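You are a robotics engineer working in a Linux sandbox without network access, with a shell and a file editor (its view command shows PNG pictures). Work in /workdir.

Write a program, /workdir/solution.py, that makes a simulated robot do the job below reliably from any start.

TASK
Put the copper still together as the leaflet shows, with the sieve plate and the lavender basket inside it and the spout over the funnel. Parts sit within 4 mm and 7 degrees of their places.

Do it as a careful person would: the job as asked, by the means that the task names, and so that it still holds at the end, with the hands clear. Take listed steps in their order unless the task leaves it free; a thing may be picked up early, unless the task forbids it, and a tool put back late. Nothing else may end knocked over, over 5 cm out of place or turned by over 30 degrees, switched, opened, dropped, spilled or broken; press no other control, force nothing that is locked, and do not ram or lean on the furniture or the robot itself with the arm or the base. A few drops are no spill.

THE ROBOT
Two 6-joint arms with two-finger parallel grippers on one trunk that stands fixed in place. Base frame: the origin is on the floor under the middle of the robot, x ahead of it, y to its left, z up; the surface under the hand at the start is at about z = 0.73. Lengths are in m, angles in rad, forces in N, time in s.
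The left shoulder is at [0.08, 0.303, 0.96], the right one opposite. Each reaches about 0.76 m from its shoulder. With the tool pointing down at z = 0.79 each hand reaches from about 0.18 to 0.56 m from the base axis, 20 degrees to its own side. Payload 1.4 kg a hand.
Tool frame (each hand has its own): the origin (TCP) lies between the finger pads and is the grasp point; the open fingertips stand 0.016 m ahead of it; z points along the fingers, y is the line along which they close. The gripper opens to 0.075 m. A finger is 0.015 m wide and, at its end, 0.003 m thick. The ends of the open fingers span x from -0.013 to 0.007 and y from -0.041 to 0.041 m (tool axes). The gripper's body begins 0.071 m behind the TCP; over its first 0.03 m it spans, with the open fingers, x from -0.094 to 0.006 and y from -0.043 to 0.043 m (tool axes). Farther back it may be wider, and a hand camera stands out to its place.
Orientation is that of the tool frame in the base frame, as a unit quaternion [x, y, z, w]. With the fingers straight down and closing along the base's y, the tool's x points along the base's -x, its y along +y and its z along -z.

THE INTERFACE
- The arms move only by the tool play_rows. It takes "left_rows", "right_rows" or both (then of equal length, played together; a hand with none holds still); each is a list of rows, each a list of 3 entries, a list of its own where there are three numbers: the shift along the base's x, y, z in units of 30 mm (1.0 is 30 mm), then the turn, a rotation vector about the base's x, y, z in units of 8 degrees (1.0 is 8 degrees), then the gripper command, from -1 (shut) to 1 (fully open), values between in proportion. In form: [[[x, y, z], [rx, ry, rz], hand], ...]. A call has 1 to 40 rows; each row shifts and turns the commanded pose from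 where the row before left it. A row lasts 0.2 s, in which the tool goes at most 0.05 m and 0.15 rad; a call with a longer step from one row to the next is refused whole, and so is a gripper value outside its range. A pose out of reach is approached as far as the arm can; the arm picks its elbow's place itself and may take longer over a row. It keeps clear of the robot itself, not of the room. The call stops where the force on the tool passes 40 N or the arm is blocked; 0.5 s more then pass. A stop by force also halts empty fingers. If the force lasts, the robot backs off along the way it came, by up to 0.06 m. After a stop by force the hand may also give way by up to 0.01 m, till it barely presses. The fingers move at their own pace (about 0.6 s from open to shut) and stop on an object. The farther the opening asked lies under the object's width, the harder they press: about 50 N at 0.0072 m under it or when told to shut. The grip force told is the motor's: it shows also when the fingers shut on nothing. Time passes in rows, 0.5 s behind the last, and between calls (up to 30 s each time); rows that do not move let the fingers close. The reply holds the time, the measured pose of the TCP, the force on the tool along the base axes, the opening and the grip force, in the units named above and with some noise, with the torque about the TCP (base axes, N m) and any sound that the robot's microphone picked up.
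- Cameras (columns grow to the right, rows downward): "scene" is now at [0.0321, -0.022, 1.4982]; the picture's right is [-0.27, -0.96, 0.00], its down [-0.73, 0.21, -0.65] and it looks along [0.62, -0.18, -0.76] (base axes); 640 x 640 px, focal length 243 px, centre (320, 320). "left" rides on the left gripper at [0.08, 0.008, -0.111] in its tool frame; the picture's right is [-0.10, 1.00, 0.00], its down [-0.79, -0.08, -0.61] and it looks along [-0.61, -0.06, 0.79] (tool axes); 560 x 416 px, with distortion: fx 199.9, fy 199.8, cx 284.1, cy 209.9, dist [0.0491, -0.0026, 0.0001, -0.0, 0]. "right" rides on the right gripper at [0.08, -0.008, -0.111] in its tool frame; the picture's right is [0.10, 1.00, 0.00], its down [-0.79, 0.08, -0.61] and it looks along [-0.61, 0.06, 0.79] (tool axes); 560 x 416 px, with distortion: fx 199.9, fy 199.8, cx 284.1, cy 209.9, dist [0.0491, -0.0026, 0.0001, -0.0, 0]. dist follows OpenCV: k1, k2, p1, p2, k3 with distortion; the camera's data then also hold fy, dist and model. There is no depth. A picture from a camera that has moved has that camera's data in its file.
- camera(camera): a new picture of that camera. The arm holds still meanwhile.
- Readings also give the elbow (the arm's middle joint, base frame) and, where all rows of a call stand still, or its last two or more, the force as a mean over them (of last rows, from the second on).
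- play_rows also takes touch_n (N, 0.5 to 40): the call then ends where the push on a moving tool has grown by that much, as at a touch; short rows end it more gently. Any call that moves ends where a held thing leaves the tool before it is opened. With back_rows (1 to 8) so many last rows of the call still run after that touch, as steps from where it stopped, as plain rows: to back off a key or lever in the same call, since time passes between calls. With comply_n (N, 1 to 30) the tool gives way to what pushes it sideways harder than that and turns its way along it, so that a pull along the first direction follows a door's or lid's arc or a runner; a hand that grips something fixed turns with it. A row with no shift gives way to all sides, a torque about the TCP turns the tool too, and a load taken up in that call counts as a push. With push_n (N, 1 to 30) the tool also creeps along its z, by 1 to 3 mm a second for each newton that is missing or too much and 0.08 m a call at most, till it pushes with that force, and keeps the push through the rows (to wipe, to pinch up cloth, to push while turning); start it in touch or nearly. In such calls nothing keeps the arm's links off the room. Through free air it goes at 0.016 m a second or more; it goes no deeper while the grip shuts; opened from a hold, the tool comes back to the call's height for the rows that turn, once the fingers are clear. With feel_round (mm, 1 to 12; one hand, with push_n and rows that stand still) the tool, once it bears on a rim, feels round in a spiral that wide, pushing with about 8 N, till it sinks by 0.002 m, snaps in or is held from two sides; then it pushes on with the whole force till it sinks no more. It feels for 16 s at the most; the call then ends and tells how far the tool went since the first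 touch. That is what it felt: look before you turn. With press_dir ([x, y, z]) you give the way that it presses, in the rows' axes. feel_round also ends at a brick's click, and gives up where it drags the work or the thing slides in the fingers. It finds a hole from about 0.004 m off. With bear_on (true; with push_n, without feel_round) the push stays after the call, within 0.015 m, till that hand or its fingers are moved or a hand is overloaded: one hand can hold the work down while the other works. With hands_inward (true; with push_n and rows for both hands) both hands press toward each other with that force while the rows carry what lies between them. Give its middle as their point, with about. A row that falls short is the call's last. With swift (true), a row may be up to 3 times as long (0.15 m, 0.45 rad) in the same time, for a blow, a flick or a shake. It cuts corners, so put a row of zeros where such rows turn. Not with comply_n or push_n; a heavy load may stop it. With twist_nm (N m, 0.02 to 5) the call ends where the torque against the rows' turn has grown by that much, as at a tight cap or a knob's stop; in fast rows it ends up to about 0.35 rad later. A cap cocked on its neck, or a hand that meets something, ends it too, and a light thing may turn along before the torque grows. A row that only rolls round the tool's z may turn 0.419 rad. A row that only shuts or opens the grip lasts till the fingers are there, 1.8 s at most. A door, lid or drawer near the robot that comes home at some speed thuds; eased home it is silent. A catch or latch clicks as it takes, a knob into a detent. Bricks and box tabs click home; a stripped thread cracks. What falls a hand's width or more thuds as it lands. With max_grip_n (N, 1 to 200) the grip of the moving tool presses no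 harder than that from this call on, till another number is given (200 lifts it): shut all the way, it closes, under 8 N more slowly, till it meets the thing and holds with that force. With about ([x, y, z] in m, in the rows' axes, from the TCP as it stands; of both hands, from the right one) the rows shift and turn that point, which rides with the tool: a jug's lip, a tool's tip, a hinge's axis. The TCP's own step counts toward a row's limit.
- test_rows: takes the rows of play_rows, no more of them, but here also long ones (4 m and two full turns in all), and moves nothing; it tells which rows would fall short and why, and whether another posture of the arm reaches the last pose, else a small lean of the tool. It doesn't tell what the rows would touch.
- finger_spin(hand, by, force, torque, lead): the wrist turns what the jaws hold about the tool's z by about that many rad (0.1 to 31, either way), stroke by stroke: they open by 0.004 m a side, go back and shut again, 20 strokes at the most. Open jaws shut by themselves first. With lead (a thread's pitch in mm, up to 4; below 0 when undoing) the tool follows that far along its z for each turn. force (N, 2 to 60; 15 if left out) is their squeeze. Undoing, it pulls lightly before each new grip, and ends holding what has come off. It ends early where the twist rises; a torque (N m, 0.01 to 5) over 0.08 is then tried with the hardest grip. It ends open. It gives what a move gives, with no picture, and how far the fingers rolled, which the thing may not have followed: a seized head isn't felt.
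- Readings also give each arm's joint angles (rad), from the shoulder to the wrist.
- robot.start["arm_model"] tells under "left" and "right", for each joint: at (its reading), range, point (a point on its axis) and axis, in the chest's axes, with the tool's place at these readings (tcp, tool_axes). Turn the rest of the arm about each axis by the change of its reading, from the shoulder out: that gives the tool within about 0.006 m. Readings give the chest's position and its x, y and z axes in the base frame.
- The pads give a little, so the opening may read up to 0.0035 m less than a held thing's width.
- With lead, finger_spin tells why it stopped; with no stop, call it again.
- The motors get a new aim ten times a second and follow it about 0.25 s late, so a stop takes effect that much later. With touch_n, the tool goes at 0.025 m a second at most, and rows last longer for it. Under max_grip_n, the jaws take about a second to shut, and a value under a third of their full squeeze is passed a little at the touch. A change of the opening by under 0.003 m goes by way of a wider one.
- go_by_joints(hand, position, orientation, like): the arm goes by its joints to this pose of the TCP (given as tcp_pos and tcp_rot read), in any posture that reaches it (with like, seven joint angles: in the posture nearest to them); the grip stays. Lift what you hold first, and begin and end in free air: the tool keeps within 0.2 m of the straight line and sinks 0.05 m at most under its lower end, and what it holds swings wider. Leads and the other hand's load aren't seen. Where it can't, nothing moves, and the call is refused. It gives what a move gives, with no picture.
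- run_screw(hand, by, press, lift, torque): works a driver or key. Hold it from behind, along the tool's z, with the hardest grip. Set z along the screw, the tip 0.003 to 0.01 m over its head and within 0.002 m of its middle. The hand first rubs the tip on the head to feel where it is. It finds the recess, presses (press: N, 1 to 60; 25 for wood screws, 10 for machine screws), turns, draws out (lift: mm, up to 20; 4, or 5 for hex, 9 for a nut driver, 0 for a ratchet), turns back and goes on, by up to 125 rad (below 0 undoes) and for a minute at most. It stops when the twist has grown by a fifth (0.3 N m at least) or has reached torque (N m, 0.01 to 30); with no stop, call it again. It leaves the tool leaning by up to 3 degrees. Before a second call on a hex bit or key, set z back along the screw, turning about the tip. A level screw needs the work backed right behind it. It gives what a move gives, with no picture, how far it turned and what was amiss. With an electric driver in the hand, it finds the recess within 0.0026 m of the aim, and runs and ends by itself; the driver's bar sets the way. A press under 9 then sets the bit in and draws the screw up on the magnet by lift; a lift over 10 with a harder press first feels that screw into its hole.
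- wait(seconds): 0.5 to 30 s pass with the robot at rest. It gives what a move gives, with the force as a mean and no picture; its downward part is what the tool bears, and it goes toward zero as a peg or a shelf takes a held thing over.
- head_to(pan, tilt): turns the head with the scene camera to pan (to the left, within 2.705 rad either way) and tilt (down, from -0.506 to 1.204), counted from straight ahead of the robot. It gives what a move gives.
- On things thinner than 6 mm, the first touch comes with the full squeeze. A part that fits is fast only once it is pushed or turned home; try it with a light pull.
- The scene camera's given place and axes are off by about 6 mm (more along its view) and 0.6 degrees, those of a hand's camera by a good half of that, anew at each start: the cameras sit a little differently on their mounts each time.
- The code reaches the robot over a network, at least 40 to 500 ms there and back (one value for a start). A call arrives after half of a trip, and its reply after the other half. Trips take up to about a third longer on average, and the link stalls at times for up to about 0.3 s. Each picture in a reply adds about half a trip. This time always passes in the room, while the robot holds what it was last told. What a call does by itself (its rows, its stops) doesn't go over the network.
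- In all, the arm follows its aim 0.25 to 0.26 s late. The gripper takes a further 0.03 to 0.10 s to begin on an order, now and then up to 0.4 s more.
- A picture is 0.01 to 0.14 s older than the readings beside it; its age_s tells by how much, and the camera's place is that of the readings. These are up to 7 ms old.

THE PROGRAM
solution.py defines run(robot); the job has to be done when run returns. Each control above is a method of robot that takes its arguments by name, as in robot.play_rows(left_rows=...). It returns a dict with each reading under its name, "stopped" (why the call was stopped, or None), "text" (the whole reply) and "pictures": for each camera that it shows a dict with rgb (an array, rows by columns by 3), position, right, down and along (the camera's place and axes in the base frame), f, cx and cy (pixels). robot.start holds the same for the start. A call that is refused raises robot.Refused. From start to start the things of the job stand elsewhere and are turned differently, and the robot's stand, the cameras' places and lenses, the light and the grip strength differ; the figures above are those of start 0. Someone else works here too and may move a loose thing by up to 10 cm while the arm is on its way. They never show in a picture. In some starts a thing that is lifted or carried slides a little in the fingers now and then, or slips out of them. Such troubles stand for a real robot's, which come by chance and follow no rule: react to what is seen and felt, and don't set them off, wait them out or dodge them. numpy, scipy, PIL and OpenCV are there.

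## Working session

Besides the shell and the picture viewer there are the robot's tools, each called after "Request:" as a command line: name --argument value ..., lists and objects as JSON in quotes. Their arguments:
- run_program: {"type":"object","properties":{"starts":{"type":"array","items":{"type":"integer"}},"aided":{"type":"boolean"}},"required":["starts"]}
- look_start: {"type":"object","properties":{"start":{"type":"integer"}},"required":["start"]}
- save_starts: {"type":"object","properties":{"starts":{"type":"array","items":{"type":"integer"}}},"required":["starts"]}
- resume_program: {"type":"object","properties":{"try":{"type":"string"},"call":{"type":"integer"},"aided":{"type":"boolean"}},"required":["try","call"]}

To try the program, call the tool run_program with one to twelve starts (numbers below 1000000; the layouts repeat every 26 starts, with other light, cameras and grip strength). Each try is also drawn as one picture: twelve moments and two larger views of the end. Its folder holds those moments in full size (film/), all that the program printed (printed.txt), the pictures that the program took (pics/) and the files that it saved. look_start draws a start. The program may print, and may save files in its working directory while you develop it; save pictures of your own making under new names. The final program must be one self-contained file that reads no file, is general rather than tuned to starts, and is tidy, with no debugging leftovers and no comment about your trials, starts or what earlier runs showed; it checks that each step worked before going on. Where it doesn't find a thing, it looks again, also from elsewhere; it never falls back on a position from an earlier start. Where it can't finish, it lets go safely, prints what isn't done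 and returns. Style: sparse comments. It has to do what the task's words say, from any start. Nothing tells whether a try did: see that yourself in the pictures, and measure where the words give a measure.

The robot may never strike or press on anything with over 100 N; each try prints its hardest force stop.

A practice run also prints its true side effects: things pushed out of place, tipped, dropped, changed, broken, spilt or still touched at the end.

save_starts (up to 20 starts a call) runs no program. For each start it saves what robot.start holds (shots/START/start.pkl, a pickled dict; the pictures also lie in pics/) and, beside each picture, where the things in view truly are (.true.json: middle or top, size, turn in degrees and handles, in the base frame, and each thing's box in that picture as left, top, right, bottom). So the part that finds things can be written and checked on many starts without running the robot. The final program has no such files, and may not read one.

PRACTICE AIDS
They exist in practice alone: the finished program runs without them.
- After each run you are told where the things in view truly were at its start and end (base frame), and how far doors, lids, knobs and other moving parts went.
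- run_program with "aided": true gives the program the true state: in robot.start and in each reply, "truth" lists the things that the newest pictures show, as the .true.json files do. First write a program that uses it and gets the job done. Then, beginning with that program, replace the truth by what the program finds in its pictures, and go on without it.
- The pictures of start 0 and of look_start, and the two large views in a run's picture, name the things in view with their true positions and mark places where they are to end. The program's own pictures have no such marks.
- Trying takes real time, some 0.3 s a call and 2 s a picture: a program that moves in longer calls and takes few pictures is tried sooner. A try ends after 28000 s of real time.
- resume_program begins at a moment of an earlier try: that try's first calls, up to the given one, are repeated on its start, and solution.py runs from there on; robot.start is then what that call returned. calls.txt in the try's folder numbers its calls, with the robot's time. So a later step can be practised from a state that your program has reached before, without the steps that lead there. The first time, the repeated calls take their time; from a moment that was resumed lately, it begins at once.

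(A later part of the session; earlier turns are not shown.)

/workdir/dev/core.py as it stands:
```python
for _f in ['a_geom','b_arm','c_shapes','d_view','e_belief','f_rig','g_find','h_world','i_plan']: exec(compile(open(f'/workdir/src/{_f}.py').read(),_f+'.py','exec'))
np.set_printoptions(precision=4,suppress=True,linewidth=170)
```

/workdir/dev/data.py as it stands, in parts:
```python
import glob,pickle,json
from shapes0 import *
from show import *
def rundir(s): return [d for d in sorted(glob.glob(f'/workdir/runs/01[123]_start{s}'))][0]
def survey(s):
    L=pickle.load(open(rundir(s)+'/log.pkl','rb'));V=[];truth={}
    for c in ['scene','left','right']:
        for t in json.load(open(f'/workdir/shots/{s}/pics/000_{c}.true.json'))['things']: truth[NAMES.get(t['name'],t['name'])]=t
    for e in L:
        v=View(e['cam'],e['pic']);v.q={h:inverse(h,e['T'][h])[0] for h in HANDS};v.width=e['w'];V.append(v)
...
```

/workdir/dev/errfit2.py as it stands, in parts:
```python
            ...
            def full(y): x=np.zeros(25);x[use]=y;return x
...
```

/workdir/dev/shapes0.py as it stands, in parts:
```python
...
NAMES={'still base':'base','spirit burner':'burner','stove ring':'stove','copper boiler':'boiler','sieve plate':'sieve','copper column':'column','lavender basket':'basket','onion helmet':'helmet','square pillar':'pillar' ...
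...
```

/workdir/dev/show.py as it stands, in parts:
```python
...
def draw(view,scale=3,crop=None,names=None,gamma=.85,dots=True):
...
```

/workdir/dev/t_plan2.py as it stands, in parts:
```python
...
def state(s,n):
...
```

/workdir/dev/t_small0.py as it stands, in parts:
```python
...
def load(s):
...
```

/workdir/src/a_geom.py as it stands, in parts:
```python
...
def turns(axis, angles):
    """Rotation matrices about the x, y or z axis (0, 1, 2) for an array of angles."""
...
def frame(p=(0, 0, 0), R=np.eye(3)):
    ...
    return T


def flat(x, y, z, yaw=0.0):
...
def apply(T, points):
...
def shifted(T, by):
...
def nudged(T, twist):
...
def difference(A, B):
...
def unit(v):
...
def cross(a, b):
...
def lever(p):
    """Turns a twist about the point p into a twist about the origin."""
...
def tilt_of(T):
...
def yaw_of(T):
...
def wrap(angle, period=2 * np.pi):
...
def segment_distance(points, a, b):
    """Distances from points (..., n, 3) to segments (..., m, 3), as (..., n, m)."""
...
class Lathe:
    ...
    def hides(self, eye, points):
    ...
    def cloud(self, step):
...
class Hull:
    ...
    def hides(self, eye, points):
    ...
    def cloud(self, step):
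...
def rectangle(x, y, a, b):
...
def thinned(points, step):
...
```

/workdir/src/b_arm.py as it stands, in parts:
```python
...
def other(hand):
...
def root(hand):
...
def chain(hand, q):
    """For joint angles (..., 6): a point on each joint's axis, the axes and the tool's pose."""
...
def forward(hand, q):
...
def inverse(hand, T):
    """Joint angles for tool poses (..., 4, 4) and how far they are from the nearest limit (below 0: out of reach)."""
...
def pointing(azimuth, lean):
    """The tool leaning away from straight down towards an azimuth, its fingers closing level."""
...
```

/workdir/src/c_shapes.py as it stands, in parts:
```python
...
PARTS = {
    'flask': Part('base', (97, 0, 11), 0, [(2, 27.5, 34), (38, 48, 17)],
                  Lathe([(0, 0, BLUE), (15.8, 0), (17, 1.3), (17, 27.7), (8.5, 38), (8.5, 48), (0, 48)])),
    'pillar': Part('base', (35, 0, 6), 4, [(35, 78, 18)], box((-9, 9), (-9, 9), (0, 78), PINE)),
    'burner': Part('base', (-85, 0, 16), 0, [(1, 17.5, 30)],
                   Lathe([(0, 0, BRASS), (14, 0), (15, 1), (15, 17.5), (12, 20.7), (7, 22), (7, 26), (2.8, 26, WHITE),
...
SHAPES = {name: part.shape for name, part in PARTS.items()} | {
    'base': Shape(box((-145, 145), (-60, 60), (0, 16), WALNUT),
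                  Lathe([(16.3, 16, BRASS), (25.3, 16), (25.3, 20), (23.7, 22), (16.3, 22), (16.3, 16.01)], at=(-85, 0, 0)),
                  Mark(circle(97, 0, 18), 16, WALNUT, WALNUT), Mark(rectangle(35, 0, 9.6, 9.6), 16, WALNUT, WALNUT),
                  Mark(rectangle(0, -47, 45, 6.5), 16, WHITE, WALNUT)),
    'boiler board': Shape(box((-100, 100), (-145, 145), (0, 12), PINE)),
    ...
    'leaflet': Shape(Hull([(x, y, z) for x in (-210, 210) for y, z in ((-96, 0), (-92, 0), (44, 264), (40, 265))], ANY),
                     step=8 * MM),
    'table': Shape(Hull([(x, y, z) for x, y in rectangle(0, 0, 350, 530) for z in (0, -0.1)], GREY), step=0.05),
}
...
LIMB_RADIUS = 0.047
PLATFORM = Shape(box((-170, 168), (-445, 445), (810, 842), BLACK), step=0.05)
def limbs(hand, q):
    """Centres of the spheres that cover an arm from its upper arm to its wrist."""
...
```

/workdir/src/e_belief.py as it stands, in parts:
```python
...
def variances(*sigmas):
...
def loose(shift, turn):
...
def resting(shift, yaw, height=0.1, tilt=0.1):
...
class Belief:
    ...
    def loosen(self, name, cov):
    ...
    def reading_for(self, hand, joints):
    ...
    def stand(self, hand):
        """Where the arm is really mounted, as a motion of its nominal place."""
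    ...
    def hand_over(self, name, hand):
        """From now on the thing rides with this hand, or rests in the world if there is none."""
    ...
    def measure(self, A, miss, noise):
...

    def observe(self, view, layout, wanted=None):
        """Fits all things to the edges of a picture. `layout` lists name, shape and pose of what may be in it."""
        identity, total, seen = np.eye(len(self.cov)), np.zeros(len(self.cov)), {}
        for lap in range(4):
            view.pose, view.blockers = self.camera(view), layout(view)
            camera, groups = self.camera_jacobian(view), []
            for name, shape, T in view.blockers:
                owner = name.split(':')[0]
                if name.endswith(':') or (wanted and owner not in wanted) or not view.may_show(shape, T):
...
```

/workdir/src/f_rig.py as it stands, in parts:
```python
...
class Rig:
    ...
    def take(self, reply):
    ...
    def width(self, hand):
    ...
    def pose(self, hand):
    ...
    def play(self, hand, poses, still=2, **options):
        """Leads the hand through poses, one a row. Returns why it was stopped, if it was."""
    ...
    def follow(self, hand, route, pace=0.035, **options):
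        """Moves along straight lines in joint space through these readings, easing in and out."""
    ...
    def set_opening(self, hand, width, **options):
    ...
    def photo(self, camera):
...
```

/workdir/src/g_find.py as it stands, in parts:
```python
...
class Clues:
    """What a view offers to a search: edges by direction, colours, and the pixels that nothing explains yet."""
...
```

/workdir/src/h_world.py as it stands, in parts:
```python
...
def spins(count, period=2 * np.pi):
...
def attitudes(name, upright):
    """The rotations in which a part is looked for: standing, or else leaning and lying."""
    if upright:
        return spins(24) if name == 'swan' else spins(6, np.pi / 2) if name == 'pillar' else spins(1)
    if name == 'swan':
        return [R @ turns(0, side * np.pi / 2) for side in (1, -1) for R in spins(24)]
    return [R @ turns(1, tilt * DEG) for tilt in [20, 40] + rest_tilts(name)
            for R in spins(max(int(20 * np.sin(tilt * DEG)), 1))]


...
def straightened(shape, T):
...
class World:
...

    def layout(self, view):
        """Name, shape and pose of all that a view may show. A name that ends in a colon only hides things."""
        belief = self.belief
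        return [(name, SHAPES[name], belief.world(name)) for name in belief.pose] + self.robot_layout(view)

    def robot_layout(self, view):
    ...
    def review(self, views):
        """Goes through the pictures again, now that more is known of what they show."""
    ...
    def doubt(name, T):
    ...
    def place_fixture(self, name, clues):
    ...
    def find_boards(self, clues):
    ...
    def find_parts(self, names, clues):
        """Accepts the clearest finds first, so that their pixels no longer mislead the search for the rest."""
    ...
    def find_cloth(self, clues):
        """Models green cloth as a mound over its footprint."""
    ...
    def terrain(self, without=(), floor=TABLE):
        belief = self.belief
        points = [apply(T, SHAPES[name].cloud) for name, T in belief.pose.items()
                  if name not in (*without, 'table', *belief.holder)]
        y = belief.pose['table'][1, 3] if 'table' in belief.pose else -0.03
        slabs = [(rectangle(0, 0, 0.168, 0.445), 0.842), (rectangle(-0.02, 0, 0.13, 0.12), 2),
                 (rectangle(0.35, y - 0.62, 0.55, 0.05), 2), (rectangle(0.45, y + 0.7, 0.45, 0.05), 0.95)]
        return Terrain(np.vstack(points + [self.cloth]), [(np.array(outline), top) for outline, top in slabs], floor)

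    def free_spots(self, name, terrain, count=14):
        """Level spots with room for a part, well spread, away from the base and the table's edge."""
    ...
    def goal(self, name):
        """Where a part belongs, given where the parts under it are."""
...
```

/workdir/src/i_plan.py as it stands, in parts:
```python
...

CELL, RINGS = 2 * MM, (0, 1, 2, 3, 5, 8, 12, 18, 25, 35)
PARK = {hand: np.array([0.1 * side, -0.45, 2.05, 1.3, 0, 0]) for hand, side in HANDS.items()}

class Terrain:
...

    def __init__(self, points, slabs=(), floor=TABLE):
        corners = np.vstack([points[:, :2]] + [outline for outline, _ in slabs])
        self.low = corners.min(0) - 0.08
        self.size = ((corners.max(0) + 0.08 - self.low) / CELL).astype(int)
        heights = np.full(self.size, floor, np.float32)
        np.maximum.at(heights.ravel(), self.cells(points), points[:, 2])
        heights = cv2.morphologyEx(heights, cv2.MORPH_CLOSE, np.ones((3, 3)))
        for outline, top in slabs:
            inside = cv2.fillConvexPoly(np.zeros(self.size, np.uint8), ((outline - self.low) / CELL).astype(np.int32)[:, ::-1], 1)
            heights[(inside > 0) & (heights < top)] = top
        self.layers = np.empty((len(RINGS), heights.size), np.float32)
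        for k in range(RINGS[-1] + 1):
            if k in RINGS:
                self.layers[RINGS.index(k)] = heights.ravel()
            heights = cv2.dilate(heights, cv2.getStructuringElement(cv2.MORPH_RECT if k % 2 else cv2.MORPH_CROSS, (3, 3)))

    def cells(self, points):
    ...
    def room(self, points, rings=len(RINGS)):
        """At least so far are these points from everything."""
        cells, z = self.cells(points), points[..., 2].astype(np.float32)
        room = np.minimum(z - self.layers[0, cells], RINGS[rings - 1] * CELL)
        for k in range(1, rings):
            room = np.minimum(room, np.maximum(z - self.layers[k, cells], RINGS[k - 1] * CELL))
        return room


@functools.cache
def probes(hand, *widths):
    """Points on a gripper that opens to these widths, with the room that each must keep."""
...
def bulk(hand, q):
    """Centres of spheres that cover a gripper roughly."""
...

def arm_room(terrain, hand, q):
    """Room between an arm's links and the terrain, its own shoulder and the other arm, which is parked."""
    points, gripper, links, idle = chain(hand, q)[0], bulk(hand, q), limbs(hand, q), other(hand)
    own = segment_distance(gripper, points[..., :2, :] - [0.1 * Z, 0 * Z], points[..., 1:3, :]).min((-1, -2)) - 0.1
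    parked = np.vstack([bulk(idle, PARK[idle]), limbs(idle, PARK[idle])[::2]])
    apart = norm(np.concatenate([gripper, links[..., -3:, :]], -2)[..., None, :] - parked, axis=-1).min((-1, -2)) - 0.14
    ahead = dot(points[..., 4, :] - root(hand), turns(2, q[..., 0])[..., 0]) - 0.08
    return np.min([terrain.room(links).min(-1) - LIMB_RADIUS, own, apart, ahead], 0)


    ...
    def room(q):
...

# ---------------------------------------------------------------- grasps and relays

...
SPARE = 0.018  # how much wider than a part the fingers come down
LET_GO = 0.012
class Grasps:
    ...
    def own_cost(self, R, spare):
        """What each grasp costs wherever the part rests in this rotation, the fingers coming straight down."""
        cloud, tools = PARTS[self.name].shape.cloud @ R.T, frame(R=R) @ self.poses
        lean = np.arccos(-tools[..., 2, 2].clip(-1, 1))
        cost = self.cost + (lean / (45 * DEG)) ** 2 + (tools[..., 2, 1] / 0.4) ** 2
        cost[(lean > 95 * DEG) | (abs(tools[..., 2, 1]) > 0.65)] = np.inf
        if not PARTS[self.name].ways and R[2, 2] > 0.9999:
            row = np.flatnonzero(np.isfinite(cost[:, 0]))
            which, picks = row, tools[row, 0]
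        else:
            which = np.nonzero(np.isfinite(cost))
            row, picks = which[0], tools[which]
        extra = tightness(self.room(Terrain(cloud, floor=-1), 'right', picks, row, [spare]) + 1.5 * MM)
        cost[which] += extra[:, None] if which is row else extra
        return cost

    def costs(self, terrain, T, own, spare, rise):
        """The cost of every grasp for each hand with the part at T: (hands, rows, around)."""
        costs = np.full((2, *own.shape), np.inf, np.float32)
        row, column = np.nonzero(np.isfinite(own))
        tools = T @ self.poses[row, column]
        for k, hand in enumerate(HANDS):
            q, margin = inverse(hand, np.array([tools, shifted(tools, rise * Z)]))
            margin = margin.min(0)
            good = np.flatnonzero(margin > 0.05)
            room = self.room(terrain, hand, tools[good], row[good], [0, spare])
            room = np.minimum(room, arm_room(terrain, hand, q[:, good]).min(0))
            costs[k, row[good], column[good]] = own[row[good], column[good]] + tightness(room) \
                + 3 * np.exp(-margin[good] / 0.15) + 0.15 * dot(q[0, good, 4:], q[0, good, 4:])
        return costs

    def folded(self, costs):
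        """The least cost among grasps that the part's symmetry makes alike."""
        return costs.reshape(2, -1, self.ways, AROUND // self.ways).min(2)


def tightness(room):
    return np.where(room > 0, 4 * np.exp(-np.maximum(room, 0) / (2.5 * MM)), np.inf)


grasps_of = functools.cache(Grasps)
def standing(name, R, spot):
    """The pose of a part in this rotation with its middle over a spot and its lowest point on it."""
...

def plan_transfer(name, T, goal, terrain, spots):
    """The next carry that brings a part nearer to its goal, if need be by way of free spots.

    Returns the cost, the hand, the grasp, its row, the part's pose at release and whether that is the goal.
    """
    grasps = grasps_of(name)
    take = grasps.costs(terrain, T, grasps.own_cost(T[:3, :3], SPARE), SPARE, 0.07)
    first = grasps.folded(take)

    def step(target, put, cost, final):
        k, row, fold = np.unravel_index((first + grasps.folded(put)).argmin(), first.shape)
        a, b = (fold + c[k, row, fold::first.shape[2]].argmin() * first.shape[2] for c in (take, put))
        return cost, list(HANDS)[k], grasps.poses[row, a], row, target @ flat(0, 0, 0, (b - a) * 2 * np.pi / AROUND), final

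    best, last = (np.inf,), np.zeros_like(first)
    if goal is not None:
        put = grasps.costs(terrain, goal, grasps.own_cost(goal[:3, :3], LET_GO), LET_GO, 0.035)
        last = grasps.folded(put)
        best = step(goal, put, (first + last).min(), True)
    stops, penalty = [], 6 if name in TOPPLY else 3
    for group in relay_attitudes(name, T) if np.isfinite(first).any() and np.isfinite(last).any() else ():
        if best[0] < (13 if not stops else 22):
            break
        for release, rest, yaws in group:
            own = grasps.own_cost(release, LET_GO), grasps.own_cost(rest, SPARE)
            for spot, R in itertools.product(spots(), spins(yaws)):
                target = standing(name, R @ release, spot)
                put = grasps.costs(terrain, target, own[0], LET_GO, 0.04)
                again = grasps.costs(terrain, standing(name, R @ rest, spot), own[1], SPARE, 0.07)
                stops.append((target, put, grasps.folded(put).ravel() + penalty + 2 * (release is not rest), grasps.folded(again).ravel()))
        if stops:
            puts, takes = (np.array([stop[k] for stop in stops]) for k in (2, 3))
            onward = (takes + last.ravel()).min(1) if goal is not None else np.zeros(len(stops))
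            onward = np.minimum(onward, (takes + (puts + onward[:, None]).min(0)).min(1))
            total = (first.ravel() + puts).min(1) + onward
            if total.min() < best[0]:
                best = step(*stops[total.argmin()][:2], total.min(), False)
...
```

View /workdir/pics/a.png

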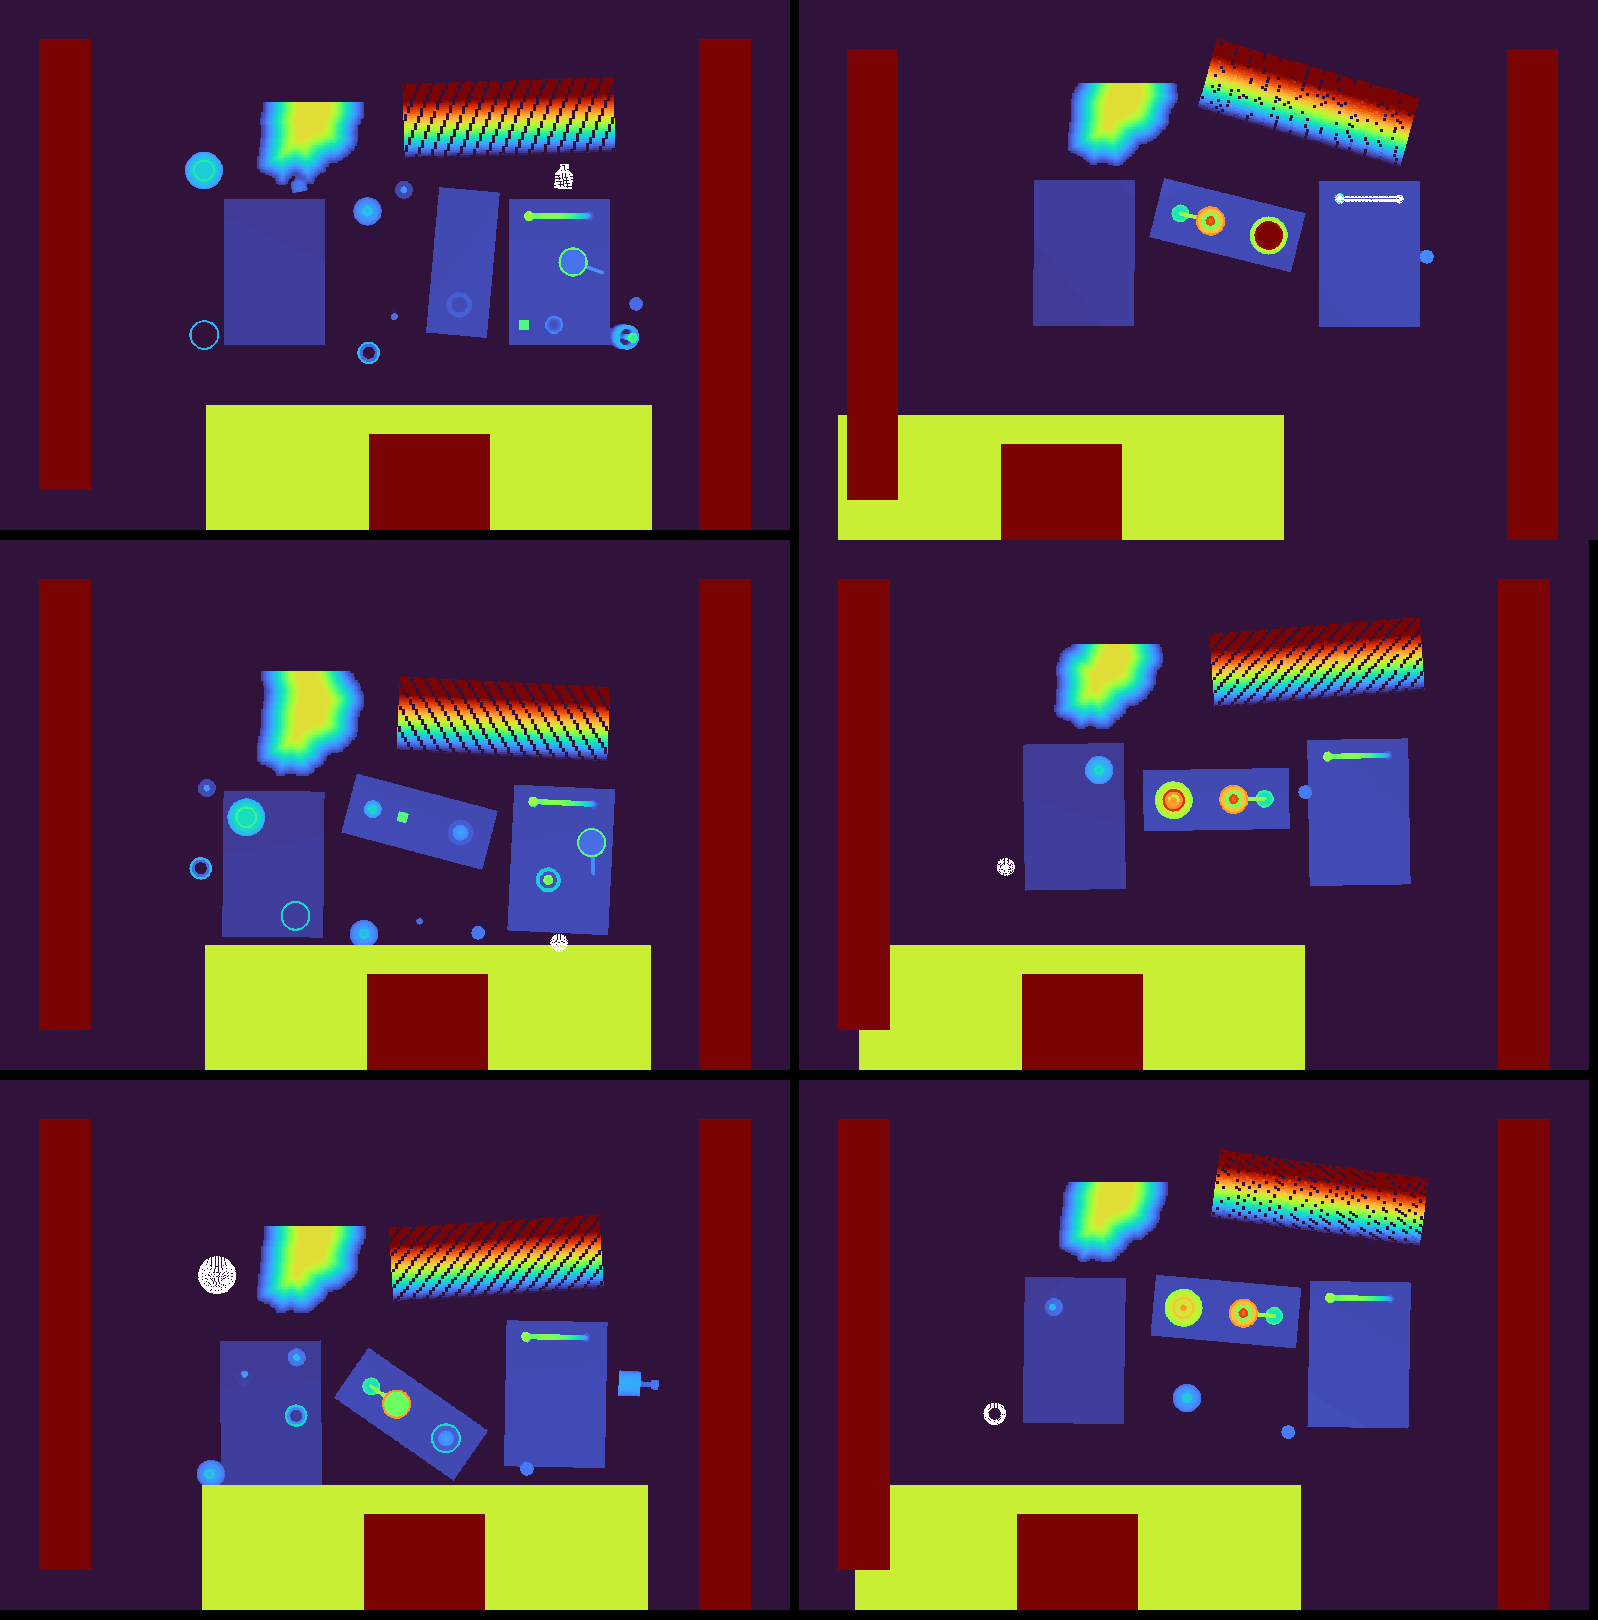

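```bash
cd /workdir/dev; cat > t_plan3.py <<'E'
from t_plan2 import *
for a in sys.argv[1:]:
    s,n=a.split(':');s=int(s);W,B,V=state(s,n);ter=W.terrain([n]);T=B.pose[n]
    c,h,g,row,U,final=plan_transfer(n,T,W.goal(n),ter,functools.cache(lambda:W.free_spots(n,ter)));w=grasps_of(n).width[row]
    qa,qb=inverse(h,shifted(T@g,.07*Z))[0],inverse(h,shifted(U@g,.035*Z))[0];print(a,h,qa,qb)
    for q in np.linspace(qa,qb,8):
        hand=h;points, gripper, links, idle = chain(hand, q)[0], bulk(hand, q), limbs(hand, q), other(hand)
        own = segment_distance(gripper, points[..., :2, :] - [0.1 * Z, 0 * Z], points[..., 1:3, :]).min((-1, -2)) - 0.1
        parked = np.vstack([bulk(idle, PARK[idle]), limbs(idle, PARK[idle])[::2]])
        apart = norm(np.concatenate([gripper, links[..., -3:, :]], -2)[..., None, :] - parked, axis=-1).min((-1, -2)) - 0.14
        P,k=probes(h,round(w,3))
        print('  ',forward(h,q)[:3,3],np.array([(ter.room(apply(forward(h,q),P),8)-k).min(),ter.room(links).min()-LIMB_RADIUS,own,apart]))
E
python t_plan3.py 10:basket 14:boiler 23:stove
```

```text
10:basket right [0.9892 0.807  1.2912 0.5939 0.2783 0.5176] [ 0.3489  0.2819  1.6522  0.7613 -0.2837 -0.5295]
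   [0.3263 0.1501 0.8385] [0.028 0.003 0.229 0.053]
   [0.3628 0.1073 0.8564] [0.028  0.003  0.2182 0.1032]
   [0.3931 0.0618 0.8739] [0.028  0.023  0.208  0.1569]
   [0.4174 0.0144 0.8907] [0.028  0.023  0.1993 0.2018]
   [ 0.4357 -0.0343  0.9067] [0.028  0.023  0.1924 0.2466]
   [ 0.4483 -0.0837  0.9219] [0.028  0.023  0.1877 0.2903]
   [ 0.4553 -0.1332  0.9363] [0.0145 0.023  0.185  0.3303]
   [ 0.4568 -0.1825  0.9498] [0.0277 0.023  0.1841 0.3546]
14:boiler left [0.2087 0.7829 1.1928 0.6429 0.0264 0.0458] [-0.9856  0.23    1.9294  0.4947 -0.1992 -0.3573]
   [0.5848 0.4136 0.8756] [0.028  0.023  0.2076 0.6121]
   [0.5789 0.3193 0.8828] [0.0225 0.023  0.2101 0.5364]
   [0.5556 0.2306 0.8888] [0.021  0.023  0.2107 0.4614]
   [0.5168 0.1507 0.8936] [0.028  0.023  0.2087 0.3898]
   [0.4651 0.0822 0.8972] [0.028  0.023  0.204  0.3129]
   [0.4032 0.0272 0.8994] [0.027  0.023  0.1966 0.2337]
   [ 0.3346 -0.013   0.9002] [0.0223 0.023  0.1867 0.1685]
   [ 0.2624 -0.0377  0.8995] [0.028  0.003  0.1742 0.1222]
23:stove left [ 0.2562  0.6134  1.6691  1.0377 -0.3016  1.025 ] [-0.992   0.7428  1.5294  0.7801 -0.3379  1.8346]
   [0.4056 0.3023 0.8473] [0.028  0.023  0.1662 0.4975]
   [0.4176 0.2393 0.8431] [0.0175 0.023  0.1803 0.4402]
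   [0.4181 0.1726 0.8393] [0.0167 0.023  0.1939 0.3775]
   [0.4059 0.1045 0.836 ] [0.028  0.023  0.2066 0.3103]
   [0.3807 0.0373 0.8331] [0.028  0.023  0.2184 0.24  ]
   [ 0.3424 -0.0264  0.8307] [0.028  0.023  0.229  0.1689]
   [ 0.2916 -0.084   0.8288] [0.0143 0.023  0.2385 0.1018]
   [ 0.2293 -0.1331  0.8273] [0.02   0.003  0.2474 0.0493]
```

```bash
cd /workdir; python - <<'E'
p='src/i_plan.py';s=open(p).read()
s=s.replace("(0, 1, 2, 3, 5, 8, 12, 18, 25, 35)","(0, 1, 2, 3, 5, 8, 12, 18, 24, 28, 32, 36)")
s=s.replace('''    def __init__(self, points, slabs=(), floor=TABLE):
''','''    def __init__(self, points, slabs=(), floor=TABLE):
        self.floor = floor
''')
s=s.replace('''        return room


@functools.cache
def probes''','''        for k, (low, high) in enumerate(OVERHANG.T):
            outside = np.maximum(low - points[..., k], points[..., k] - high) if k == 0 else \\
                np.maximum(outside, np.maximum(low - points[..., k], points[..., k] - high))
        return np.minimum(room, outside)


@functools.cache
def probes''')
s=s.replace('''        for k, (low, high) in enumerate(OVERHANG.T):
            outside = np.maximum(low - points[..., k], points[..., k] - high) if k == 0 else \\
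                np.maximum(outside, np.maximum(low - points[..., k], points[..., k] - high))
        return np.minimum(room, outside)
''','''        (_, _, under), (front, side, top) = PLATFORM.cloud.min(0), PLATFORM.cloud.max(0)
        beyond = np.maximum(np.maximum(points[..., 0] - front, abs(points[..., 1]) - side), np.maximum(z - top, under - z))
        return np.minimum(room, beyond)

    def lift(self, points, ring):
        """How far these points must rise to be above all that lies within a ring's reach of them."""
        return max((self.layers[ring, self.cells(points)] - points[:, 2]).max(), 0)
''').replace("        self.floor = floor\n","")
i=s.index("def arm_room");j=s.index("# ---------------------------------------------------------------- grasps")
s=s[:i]+'''class Arm:
    """An arm where it is believed to be mounted, for planning in true joint angles."""

    def __init__(self, hand, stand):
        self.hand, self.stand = hand, stand

    def tool(self, q):
        return self.stand @ forward(self.hand, q)

    def joints(self, T):
        return inverse(self.hand, inv(self.stand) @ T)

    def link_room(self, terrain, q):
        """Room between the links and the terrain, the arm's own shoulder and the other arm, which is parked."""
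        hand, idle = self.hand, other(self.hand)
        points, gripper, links = chain(hand, q)[0], bulk(hand, q), limbs(hand, q)
        own = segment_distance(gripper, points[..., :2, :] - [0.1 * Z, 0 * Z], points[..., 1:3, :]).min((-1, -2)) - 0.1
        parked = np.vstack([bulk(idle, PARK[idle]), limbs(idle, PARK[idle])[::2]])
        apart = norm(np.concatenate([gripper, links[..., -3:, :]], -2)[..., None, :] - parked, axis=-1).min((-1, -2))
        ahead = dot(points[..., 4, :] - root(hand), turns(2, q[..., 0])[..., 0]) - 0.08
        return np.min([terrain.room(apply(self.stand, links)).min(-1) - LIMB_RADIUS, own, apart - 0.14, ahead], 0)

    def room(self, terrain, q, width, load=NOTHING):
        """Room round the whole arm. `load` holds points in the tool's frame."""
        points, keep = probes(self.hand, round(width, 3))
        points, keep = np.vstack([points, load]), np.r_[keep, np.full(len(load), 2 * MM)]
        return np.minimum((terrain.room(apply(self.tool(q), points), 8) - keep).min(-1), self.link_room(terrain, q))

    def hover(self, terrain, T, width, load=NOTHING):
        """The lowest pose straight above this one from which the arm can travel."""
        poses = shifted(T, np.outer(np.arange(0.02, 0.125, 0.005), Z))
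        q, margin = self.joints(poses)
        room = np.minimum(self.room(terrain, q, width, load), 0.018)
        worse = (margin < 0.04) | ((room < 0) & (np.maximum.accumulate(room) > 0))
        return poses[np.where(np.cumsum(worse), -1, room).argmax()]

    def route(self, terrain, start, goal, width, load=NOTHING, wanted=0.014):
        """Joint positions that lead to the goal with room to spare, or None."""
        ends = np.array([start, goal])
        tools, at_ends = self.tool(ends), np.minimum(self.room(terrain, ends, width, load), wanted) - 2.5 * MM

        def clear(a, b):
            q = np.linspace(a, b, int(abs(b - a).max() / 0.025) + 2)
            away = norm(self.tool(q)[:, None, :3, 3] - tools[:, :3, 3], axis=2)
            return (self.room(terrain, q, width, load) >= np.minimum(wanted, (at_ends + 0.15 * away).min(1))).all()

        if clear(start, goal):
            return [goal]
        rng = np.random.default_rng(0)
        shifts = np.vstack([np.outer([0.03, 0.06, 0.1, 0.15], Z), rng.normal(size=(100, 3)) * 0.05 + 0.04 * Z])
        between = rng.dirichlet((1, 1, 0.5), 500) @ [start, goal, PARK[self.hand]]
        between += rng.normal(size=(500, 6)) * (0.2, 0.3, 0.3, 0.3, 0.2, 0.3) - (0, 0.15, 0.1, 0, 0, 0)
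        nodes = np.vstack([self.joints(shifted(tools[:, None], shifts))[0].reshape(-1, 6), between, PARK[self.hand]])
        nodes = nodes[(nodes > LOWEST + 0.1).all(1) & (nodes < HIGHEST - 0.1).all(1) & (nodes[:, 2] > 0.65)]
        nodes = np.vstack([ends, nodes[self.room(terrain, nodes, width, load) > wanted + 2 * MM]])
        lengths, checked = norm((nodes[:, None] - nodes) * EFFORT, axis=2) + 0.15, set()
        for _ in range(400):
            path, before = [0], dijkstra(lengths, indices=1, return_predecessors=True)[1]
            if before[0] < 0:
                break
            while path[-1] != 1:
                path.append(before[path[-1]])
            legs = set(zip(path, path[1:]))
            blocked = [leg for leg in legs - checked if not clear(*nodes[list(leg)])]
            if not blocked:
                return nodes[path[1:]]
            checked |= legs
            for a, b in blocked:
                lengths[a, b] = lengths[b, a] = 0
        return None


'''+s[j:]
s=s.replace("PARK = {","NOTHING, EFFORT = np.zeros((0, 3)), np.array([1, 1, 0.8, 0.5, 0.5, 0.3])\nPARK = {")
i=s.index("    def costs(");j=s.index("    def folded")
s=s[:i]+'''    def costs(self, arms, terrain, T, own, spare, rise=0.03):
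        """The cost of every grasp for each arm with the part at T: (arms, rows, around)."""
        costs = np.full((len(arms), *own.shape), np.inf, np.float32)
        row, column = np.nonzero(np.isfinite(own))
        tools = T @ self.poses[row, column]
        for k, arm in enumerate(arms):
            q, margin = arm.joints(np.array([tools, shifted(tools, rise * Z)]))
            margin = margin.min(0)
            good = np.flatnonzero(margin > 0.07)
            room = self.room(terrain, arm.hand, tools[good], row[good], [0, spare])
            if T[0, 3] < 0.3:
                room = np.minimum(room, self.room(terrain, arm.hand, shifted(tools[good], rise * Z), row[good], [spare]))
            room = np.minimum(room, arm.link_room(terrain, q[:, good]).min(0) / 2)
            costs[k, row[good], column[good]] = own[row[good], column[good]] + tightness(room) \\
                + 3 * np.exp(-margin[good] / 0.15) + 0.15 * dot(q[0, good, 4:], q[0, good, 4:])
        return costs

'''+s[j:]
s=s.replace("np.where(room > 0, 4 * np.exp(-np.maximum(room, 0) / (2.5 * MM)), np.inf)","np.where(room > -1.2 * MM, 4 * np.exp(-np.maximum(room, -0.01) / (2.5 * MM)) + 8 * (room < 0), np.inf)")
s=s.replace("def plan_transfer(name, T, goal, terrain, spots):","def plan_transfer(name, T, goal, arms, terrain, spots):")
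s=s.replace("grasps.costs(terrain, T, grasps.own_cost(T[:3, :3], SPARE), SPARE, 0.07)","grasps.costs(arms, terrain, T, grasps.own_cost(T[:3, :3], SPARE), SPARE)")
s=s.replace("return cost, list(HANDS)[k],","return cost, arms[k].hand,")
s=s.replace("        put = grasps.costs(terrain, goal, grasps.own_cost(goal[:3, :3], LET_GO), LET_GO, 0.035)","        rise = terrain.lift(apply(goal, SHAPES[name].cloud), 3) + 0.02\n        put = grasps.costs(arms, terrain, goal, grasps.own_cost(goal[:3, :3], LET_GO), LET_GO, rise)")
s=s.replace("grasps.costs(terrain, target, own[0], LET_GO, 0.04)","grasps.costs(arms, terrain, target, own[0], LET_GO)").replace("grasps.costs(terrain, standing(name, R @ rest, spot), own[1], SPARE, 0.07)","grasps.costs(arms, terrain, standing(name, R @ rest, spot), own[1], SPARE)")
s=s.replace('''    if name == 'swan':
        return []
''','''    if name == 'swan':
        return [[(R, R, 8) for R in turns(0, np.array([-88, 88]) * DEG)]]
''')
s=s.replace("picks, row, [spare]) + 1.5 * MM)","picks, row, [spare]) + 1.5 * MM)")
s=s.replace("cloud, tools = PARTS[self.name].shape.cloud @ R.T, frame(R=R) @ self.poses","cloud, tools = apply(frame(X, R), SHAPES[self.name].cloud), frame(X, R) @ self.poses")
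open(p,'w').write(s)
p='src/h_world.py';s=open(p).read()
s=s.replace("[(rectangle(0, 0, 0.168, 0.445), 0.842), (rectangle(-0.02, 0, 0.13, 0.12), 2),\n                 (rectangle","[(rectangle(-0.03, 0, 0.11, 0.09), 2), (rectangle")
s=s.replace("    def layout(self, view):","    def arm(self, hand):\n        return Arm(hand, self.belief.stand(hand))\n\n    def layout(self, view):")
open(p,'w').write(s)
p='src/c_shapes.py';s=open(p).read()
s=s.replace("step=8 * MM),\n    'table'","step=4 * MM),\n    'table'")
open(p,'w').write(s)
E
cd dev; cat > t_plan.py <<'E'
from t_small0 import *
for s in map(int,sys.argv[1:]):
    V,tr,W,G=load(s);W.belief=B=pickle.load(open(rundir(s)+'/stage2.pkl','rb'))[0]
    W.find_cloth([Clues(v) for v in V]);out='%2d'%s;t0=time.time();q=dict(PARK);arms=[W.arm(h) for h in HANDS]
    for n in PARTS:
        for k in range(4):
            t=time.time();ter=W.terrain([n]);T=B.pose[n]
            p=plan_transfer(n,T,W.goal(n),arms,ter,functools.cache(lambda:W.free_spots(n,ter)))
            if not p: out+=' | %s NONE'%n;B.pose[n]=W.goal(n);break
            c,h,g,row,U,final=p;w=grasps_of(n).width[row];A=W.arm(h);full=W.terrain();o=min(w+SPARE,OPEN);ld=apply(inv(g),thinned(SHAPES[n].cloud,.008))
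            a,a2,b=[A.joints(x)[0] for x in (A.hover(full,T@g,o),A.hover(ter,T@g,w,ld),A.hover(ter,U@g,w,ld))]
            r1=A.route(full,q[h],a,o);r2=A.route(ter,a2,b,w,ld);q[h]=b;q[other(h)]=PARK[other(h)]
            if not final or c>10 or r1 is None or r2 is None or time.time()-t>4: out+=' | %s %s%s c%.0f l%.0f,%.0f r%s%s %.0fs'%(n,h[0],'' if final else '>t%.0f'%(tilt_of(U)/DEG),c,180-tilt_of(T@g)/DEG,180-tilt_of(U@g)/DEG,'X' if r1 is None else len(r1),'X' if r2 is None else len(r2),time.time()-t)
            B.pose[n]=U if final or tilt_of(U)>.5 else standing(n,turns(2,yaw_of(U)),np.r_[apply(U,SHAPES[n].centre)[:2],apply(U,SHAPES[n].cloud)[:,2].min()])
            if final: break
    print(out,'%.0fs'%(time.time()-t0),flush=True)
E
export OMP_NUM_THREADS=1; (timeout 560 python t_plan.py 3 8 10 > /tmp/o1 2>&1 & timeout 560 python t_plan.py 11 12 14 23  > /tmp/o2 2>&1; wait); cat /tmp/o1 /tmp/o2
```

```text
 3 | flask r>t90 c22 l25,20 r12 36s | burner l>t90 c25 l23,20 r12 44s | burner r c12 l50,40 r12 0s 93s
 8 | bucket r>t0 c10 l30,30 r12 38s | column l>t0 c15 l60,60 r12 6s | swan NONE 66s
10 | funnel NONE 10s
11 | funnel NONE 16s
12 | bucket r>t89 c19 l31,31 r21 47s | bucket r>t0 c11 l29,60 r22 50s 107s
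14 | coil r>t92 c11 l0,2 r12 59s 77s
23 | flask r>t90 c14 l7,10 r12 40s 50s
```

```bash
cd /workdir; cat > src/j_task.py <<'E'


# ---------------------------------------------------------------- the job

SQUEEZE = 16
SLIDE = variances(np.array([1.2, 0.3, 1.2]) * MM, np.array([0.7, 2.5, 0.7]) * DEG)


class Setback(Exception):
    """A step did not work out; the state of things must be looked at anew."""


class Builder:
    def __init__(self, robot):
        self.world = World()
        self.belief = self.world.belief
        self.rig = Rig(robot, self.belief)
        self.parked, self.placed = set(), []

    # Moving

    def held(self, hand):
        return next((name for name, holder in self.belief.holder.items() if holder == hand), None)

    def load(self, hand):
        name = self.held(hand)
        return apply(self.belief.pose[name], thinned(SHAPES[name].cloud, 7 * MM)) if name else NOTHING

    def span(self, hand):
        return self.rig.width(hand) if self.held(hand) else self.rig.opening[hand]

    def travel(self, hand, q, floor=TABLE):
        if hand in self.parked and other(hand) not in self.parked:
            self.park(other(hand))
        belief, arm, terrain = self.belief, self.world.arm(hand), self.world.terrain(floor=floor)
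        route = arm.route(terrain, belief.joints(hand), q, self.span(hand), self.load(hand))
        if route is None:
            raise Setback(f'no clear way for the {hand} arm')
        self.parked.discard(hand)
        if self.rig.follow(hand, [belief.reading_for(hand, q) for q in route]):
            raise Setback(f'the {hand} arm was stopped on its way')

    def park(self, hand):
        if hand not in self.parked:
            self.travel(hand, PARK[hand])
            self.parked.add(hand)

    def glide(self, hand, T, pace=0.012, **options):
        """A short straight move of the real tool to a pose."""
        start = self.rig.pose(hand)
        twist = difference(forward(hand, self.belief.reading_for(hand, self.world.arm(hand).joints(T)[0])), start)
        count = int(max(norm(twist[:3]) / pace, norm(twist[3:]) / 0.06)) + 2
        shares = np.linspace(0, 1, count + 1)[1:]
        return self.rig.play(hand, [nudged(start, twist * s * (2 - s)) for s in shares], **options)

    # Looking

    def look(self, camera, wanted=None):
        view = self.rig.photo(camera)
        view.seen = self.world.observe(view, wanted)
        return view

    def survey(self):
        world, belief, rig = self.world, self.belief, self.rig
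        for hand in HANDS:
            rig.follow(hand, [PARK[hand]])
            self.parked.add(hand)
        rig.take(rig.robot.head_to(pan=-0.2, tilt=1.0))
        views = [rig.photo('scene')]
        views[0].fixed = views[0].blockers = world.robot_layout(views[0])
        clues = [Clues(views[0])]
        for name in ('table', 'base', 'leaflet'):
            world.place_fixture(name, clues)
        world.find_boards(clues)
        world.find_cloth(clues)
        front, left = belief.pose['table'][:2, 3] + (-0.35, 0.53)
        columns = {'left': (left - 0.14, max(left - 0.4, 0)), 'right': (min(left - 0.66, -0.1), max(left - 0.92, -0.6))}
        for hand in HANDS:
            for y, order in zip(columns[hand], (1, -1)):
                for ahead, lean in ((0.1, 0), (0.17, 20), (0.27, 30))[::order]:
                    x = max(front + ahead, 0.25 + ahead / 4)
                    azimuth = np.arctan2(y - root(hand)[1], x - root(hand)[0]) / 2
                    q, margin = inverse(hand, frame((x, y, 0.92), pointing(azimuth, lean * DEG)))
                    if margin > 0.03:
                        rig.follow(hand, [q], 0.04)
                        views.append(rig.photo(hand))
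            rig.follow(hand, [PARK[hand]], 0.04)
        views.append(rig.photo('scene'))
        world.review(views)
        world.review(views)
        clues = [Clues(view) for view in views]
        world.find_boards(clues)
        world.review(views)
        world.find_cloth(clues)
        world.find_parts(list(PARTS), clues)
        world.review(views)

    def vantage(self, hand, point, near, earlier=()):
        """Joint angles for a clear picture of a point from well above the loose parts."""
        arm, terrain = self.world.arm(hand), self.world.terrain(floor=TABLE + 0.095)
        azimuth, lean, back = np.mgrid[0:360:15, -20:61:20, 70:200:30].reshape(3, -1)
        tools = frame(point, pointing(azimuth * DEG, lean * DEG)) @ frame(np.outer(back * MM, -Z))
        q, margin = arm.joints(tools)
        eyes = (tools @ MOUNT[hand])[:, :3, 3]
        cost = norm((q - near) * EFFORT, axis=1) + back / 100 + sum(3 * (unit(eyes - point) @ unit(e - point)) ** 4 for e in earlier)
        good = np.flatnonzero(margin > 0.1)
        good = good[arm.room(terrain, q[good], self.span(hand), self.load(hand)) > 0.012]
        for k in good[np.argsort(cost[good])]:
            spots = point + 0.015 * unit(eyes[k] - point) + 0.012 * spins(4)[:, 0]
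            if not any(SHAPES[name].hides(apply(inv(T), eyes[k]), apply(inv(T), spots)).mean() > 0.3
                       for name, T in self.belief.pose.items() if name in PARTS and name not in self.belief.holder
                       and norm(apply(T, SHAPES[name].centre) - point) > 0.02):
                return q[k]
        return None

    # Handling

    def pick(self, name, hand, grasp, row):
        world, belief, rig, grasps = self.world, self.belief, self.rig, grasps_of(name)
        width, arm = grasps.width[row], world.arm(hand)
        rig.opening[hand] = min(width + SPARE, OPEN)
        hover = arm.hover(world.terrain(), belief.pose[name] @ grasp, rig.opening[hand])
        q = self.vantage(hand, apply(belief.pose[name], SHAPES[name].centre), arm.joints(hover)[0])
        if q is not None:
            self.travel(hand, q)
            belief.loosen(name, world.doubt(name, belief.pose[name]) / 4)
            self.note('vantage', name, self.look(hand))
        arm = world.arm(hand)
        hover = arm.hover(world.terrain(), belief.pose[name] @ grasp, rig.opening[hand])
        self.travel(hand, arm.joints(hover)[0])
        self.note('hover', name, self.look(hand))
        for height in (0.012, 0.004, 0):
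            if self.glide(hand, shifted(belief.pose[name] @ grasp, height * Z)):
                raise Setback(f'the hand was stopped over the {name}')
        self.note('at grasp', name, None, difference(belief.tool(hand), belief.pose[name] @ grasp))
        rig.set_opening(hand, 0, still=6, max_grip_n=SQUEEZE)
        self.note('shut %.1f of %.1f' % (rig.width(hand) * 1e3, width * 1e3), name)
        if abs(rig.width(hand) - width + MM) > 4 * MM:
            raise Setback(f'the {name} is not properly in the fingers')
        belief.hand_over(name, hand)
        self.slide(name, 1)
        for end in grasps.axis[row]:
            belief.centre_in_grip(name, end)
        self.glide(hand, world.arm(hand).hover(world.terrain(), belief.tool(hand), width, self.load(hand)))
        self.slide(name, 1)
        self.note('lifted', name, self.look(hand))

    def slide(self, name, scale):
        """Allows for the held part having moved between the pads."""
        A = lever(-self.belief.pose[name][:3, 3])
        self.belief.loosen(name, scale ** 2 * A @ SLIDE @ A.T)

    def tool_for(self, name, target, planned):
        """The tool pose near the planned one that brings the held part to a target, up to the part's symmetry."""
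        in_hand, ways = self.belief.pose[name], PARTS[name].ways
        spin = yaw_of(inv(target) @ planned @ in_hand)
        spin -= wrap(spin, 2 * np.pi / ways) if ways else 0
        return target @ flat(0, 0, 0, spin) @ inv(in_hand)

    def put(self, name, hand, grasp, target, final):
        world, belief, rig = self.world, self.belief, self.rig
        planned, terrain = target @ grasp, world.terrain()

        def tool():
            return self.tool_for(name, world.goal(name) if final else target, planned)

        arm = world.arm(hand)
        self.travel(hand, arm.joints(arm.hover(terrain, tool(), rig.width(hand), self.load(hand)))[0])
        self.slide(name, 0.5)
        self.note('over', name, self.look(hand))
        depth = terrain.lift(apply(target, SHAPES[name].cloud), 3)
        self.glide(hand, shifted(tool(), (depth + 0.01) * Z))
        self.glide(hand, shifted(tool(), (depth + 0.005) * Z))
        self.note('near', name, self.look(hand), difference(belief.tool(hand), shifted(tool(), (depth + 0.005) * Z)))
        self.glide(hand, shifted(tool(), (depth + 0.002) * Z))
        self.note('mouth', name, None, difference(belief.tool(hand), shifted(tool(), (depth + 0.002) * Z)))
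        self.glide(hand, shifted(tool(), -0.002 * Z), 0.006, still=3)
        self.slide(name, 1)
        self.note('down', name, self.look(hand), difference(belief.tool(hand), tool()))
        self.release(name, hand)
        self.note('left', name, self.look(hand))

    def release(self, name, hand):
        world, belief, rig = self.world, self.belief, self.rig
        rig.set_opening(hand, min(rig.width(hand) + LET_GO + MM, OPEN), still=4)
        belief.hand_over(name, None)
        T = belief.pose[name]
        if tilt_of(T) < 30 * DEG:
            belief.put(name, straightened(SHAPES[name], T), resting(1.5, 3, 2))
        else:
            belief.loosen(name, loose(2, 4))
        self.glide(hand, world.arm(hand).hover(world.terrain(), belief.tool(hand), rig.opening[hand]))

    def carry(self, name):
        world = self.world
        terrain = world.terrain([name])
        plan = plan_transfer(name, self.belief.pose[name], world.goal(name), [world.arm(hand) for hand in HANDS], terrain,
                             functools.cache(lambda: world.free_spots(name, terrain)))
        if plan is None:
            raise Setback(f'no way to take the {name}')
        cost, hand, grasp, row, target, final = plan
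        self.note('plan %s c%.1f lean %.0f %.0f' % (hand, cost, 180 - tilt_of(self.belief.pose[name] @ grasp) / DEG, 180 - tilt_of(target @ grasp) / DEG), name)
        self.pick(name, hand, grasp, row)
        self.put(name, hand, grasp, target, final)
        return final

    def note(self, *args):
        pass

    def build(self):
        self.survey()
        for name in PARTS:
            while not self.carry(name):
                pass
        for hand in HANDS:
            self.park(hand)
E
python - <<'E'
p='/workdir/src/e_belief.py';s=open(p).read()
s=s.replace('''    def observe(self, view, layout''','''    def centre_in_grip(self, name, point):
        """This point of a held thing lies midway between the pads."""
        T, A = self.pose[name], np.zeros((1, len(self.cov)))
        A[0, self.slot[name]] = np.r_[Y, cross(T[:3, :3] @ point, Y)]
        self.loosen(name, np.outer(A[0, self.slot[name]], A[0, self.slot[name]]) * (2 * MM) ** 2)
        self.measure(A, -apply(T, point)[1:2], variances(0.25 * MM))

    def observe(self, view, layout''')
open(p,'w').write(s)
E
sed -i "s/'i_plan'\]/'i_plan','j_task']/" dev/core.py
cat > dev/spy.py <<'E'
from core import *
import pickle,time,traceback,resource
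from shapes0 import NAMES,truth_pose
from show import draw
class Spy:
    def __init__(s,r): s.r=r;s.start=r.start;s.truth={};s.fresh={};s.log=[];s.absorb(r.start);s.n=0
    def absorb(s,r):
        if r.get('truth'):
            s.fresh={NAMES.get(t['name'],t['name']):t for t in r['truth']};s.truth.update(s.fresh)
    def __getattr__(s,n):
        def f(**k):
            r=getattr(s.r,n)(**k);s.n+=1
            if n=='camera': s.absorb(r);s.last=r
            s.log.append((n,k,{a:b for a,b in r.items() if a not in('pictures','truth')}))
            return r
        return f
class Dev(Builder):
    def __init__(s,robot):
        s.spy=Spy(robot);s.out=open('notes.txt','w');s.rec=[];s.t0=time.time();super().__init__(s.spy)
    def say(s,*a): print(*a,file=s.out,flush=True)
    def note(s,tag,name,view=None,err=None):
        B=s.belief;h=B.holder.get(name) or (view.name if view is not None and view.name in HANDS else None)
        o='%3d %-8s %-9s'%(s.spy.n,name,tag)
        if err is not None: o+=' err %s'%np.round(err*([1e3]*3+[1/DEG]*3),1)
        if h: o+=' F%s w%.1f'%(np.round(s.rig.reading[h+'_contact_force']),s.rig.width(h)*1e3)
        if view is not None:
            o+=' sup '+' '.join('%s %.2f/%d'%(n[:4],*view.seen[n]) for n in (name,PARTS[name].parent) if n in view.seen)
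            low=['%s %.2f/%d'%(n,*v) for n,v in view.seen.items() if v[0]<.3 and v[1]>30 and n not in('table','leaflet',name)]
            par=PARTS[name].parent;F=s.spy.fresh
            if name in F and par in F and name in B.pose and par in B.pose and tag not in('vantage','hover','lifted'):
                mid=lambda n:np.array([.0185*(n=='bucket'),0,F[n]['size'][2]/2])
                tru=np.array(F[name]['centre'])-F[par]['centre'];bel=apply(B.world(name),mid(name))-apply(B.world(par),mid(par))
                o+=' | true %s t%d  bel-true %s t%.1f'%(np.round(tru*1e3),F[name]['tilt'],np.round((bel-tru)*1e3,1),tilt_of(B.world(name))/DEG)
            if low: o+=' LOW '+', '.join(low)
            c=apply(B.world(name),SHAPES[name].centre) if name in B.pose else None
            cv2.imwrite('v%03d_%s_%s.jpg'%(s.spy.n,name,tag.split()[0]),draw(view,2)[::-1,::-1] if view.name in HANDS else draw(view,2))
            s.rec.append(dict(n=s.spy.n,tag=tag,name=name,pic={k:v for k,v in s.spy.last['pictures'][view.name].items()},cam=view.name,pose=view.pose,width=view.width,q=view.q,white=view.white,things={n:B.world(n) for n in B.pose},holder=dict(B.holder),tools={h:B.tool(h) for h in HANDS},truth=dict(s.spy.fresh),seen=view.seen))
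        s.say(o)
    def finish(s):
        pickle.dump((s.rec,s.spy.log),open('rec.pkl','wb'))
        print('calls',s.spy.n,'real %.0f cpu %.0f mem %d'%(time.time()-s.t0,time.process_time(),resource.getrusage(0).ru_maxrss/1e3))
def go(robot,cls=Dev):
    d=cls(robot)
    try: d.build()
    except Exception: print(traceback.format_exc()[-700:])
    d.finish()
E
cat > solution.py <<'E'
import sys,os; os.environ['OMP_NUM_THREADS']=os.environ['OPENBLAS_NUM_THREADS']='1'; sys.path.insert(0,'/workdir/dev')
from spy import *
def run(robot): go(robot)
E
cd dev; python -c "import spy"
```

```text
(no output)
```

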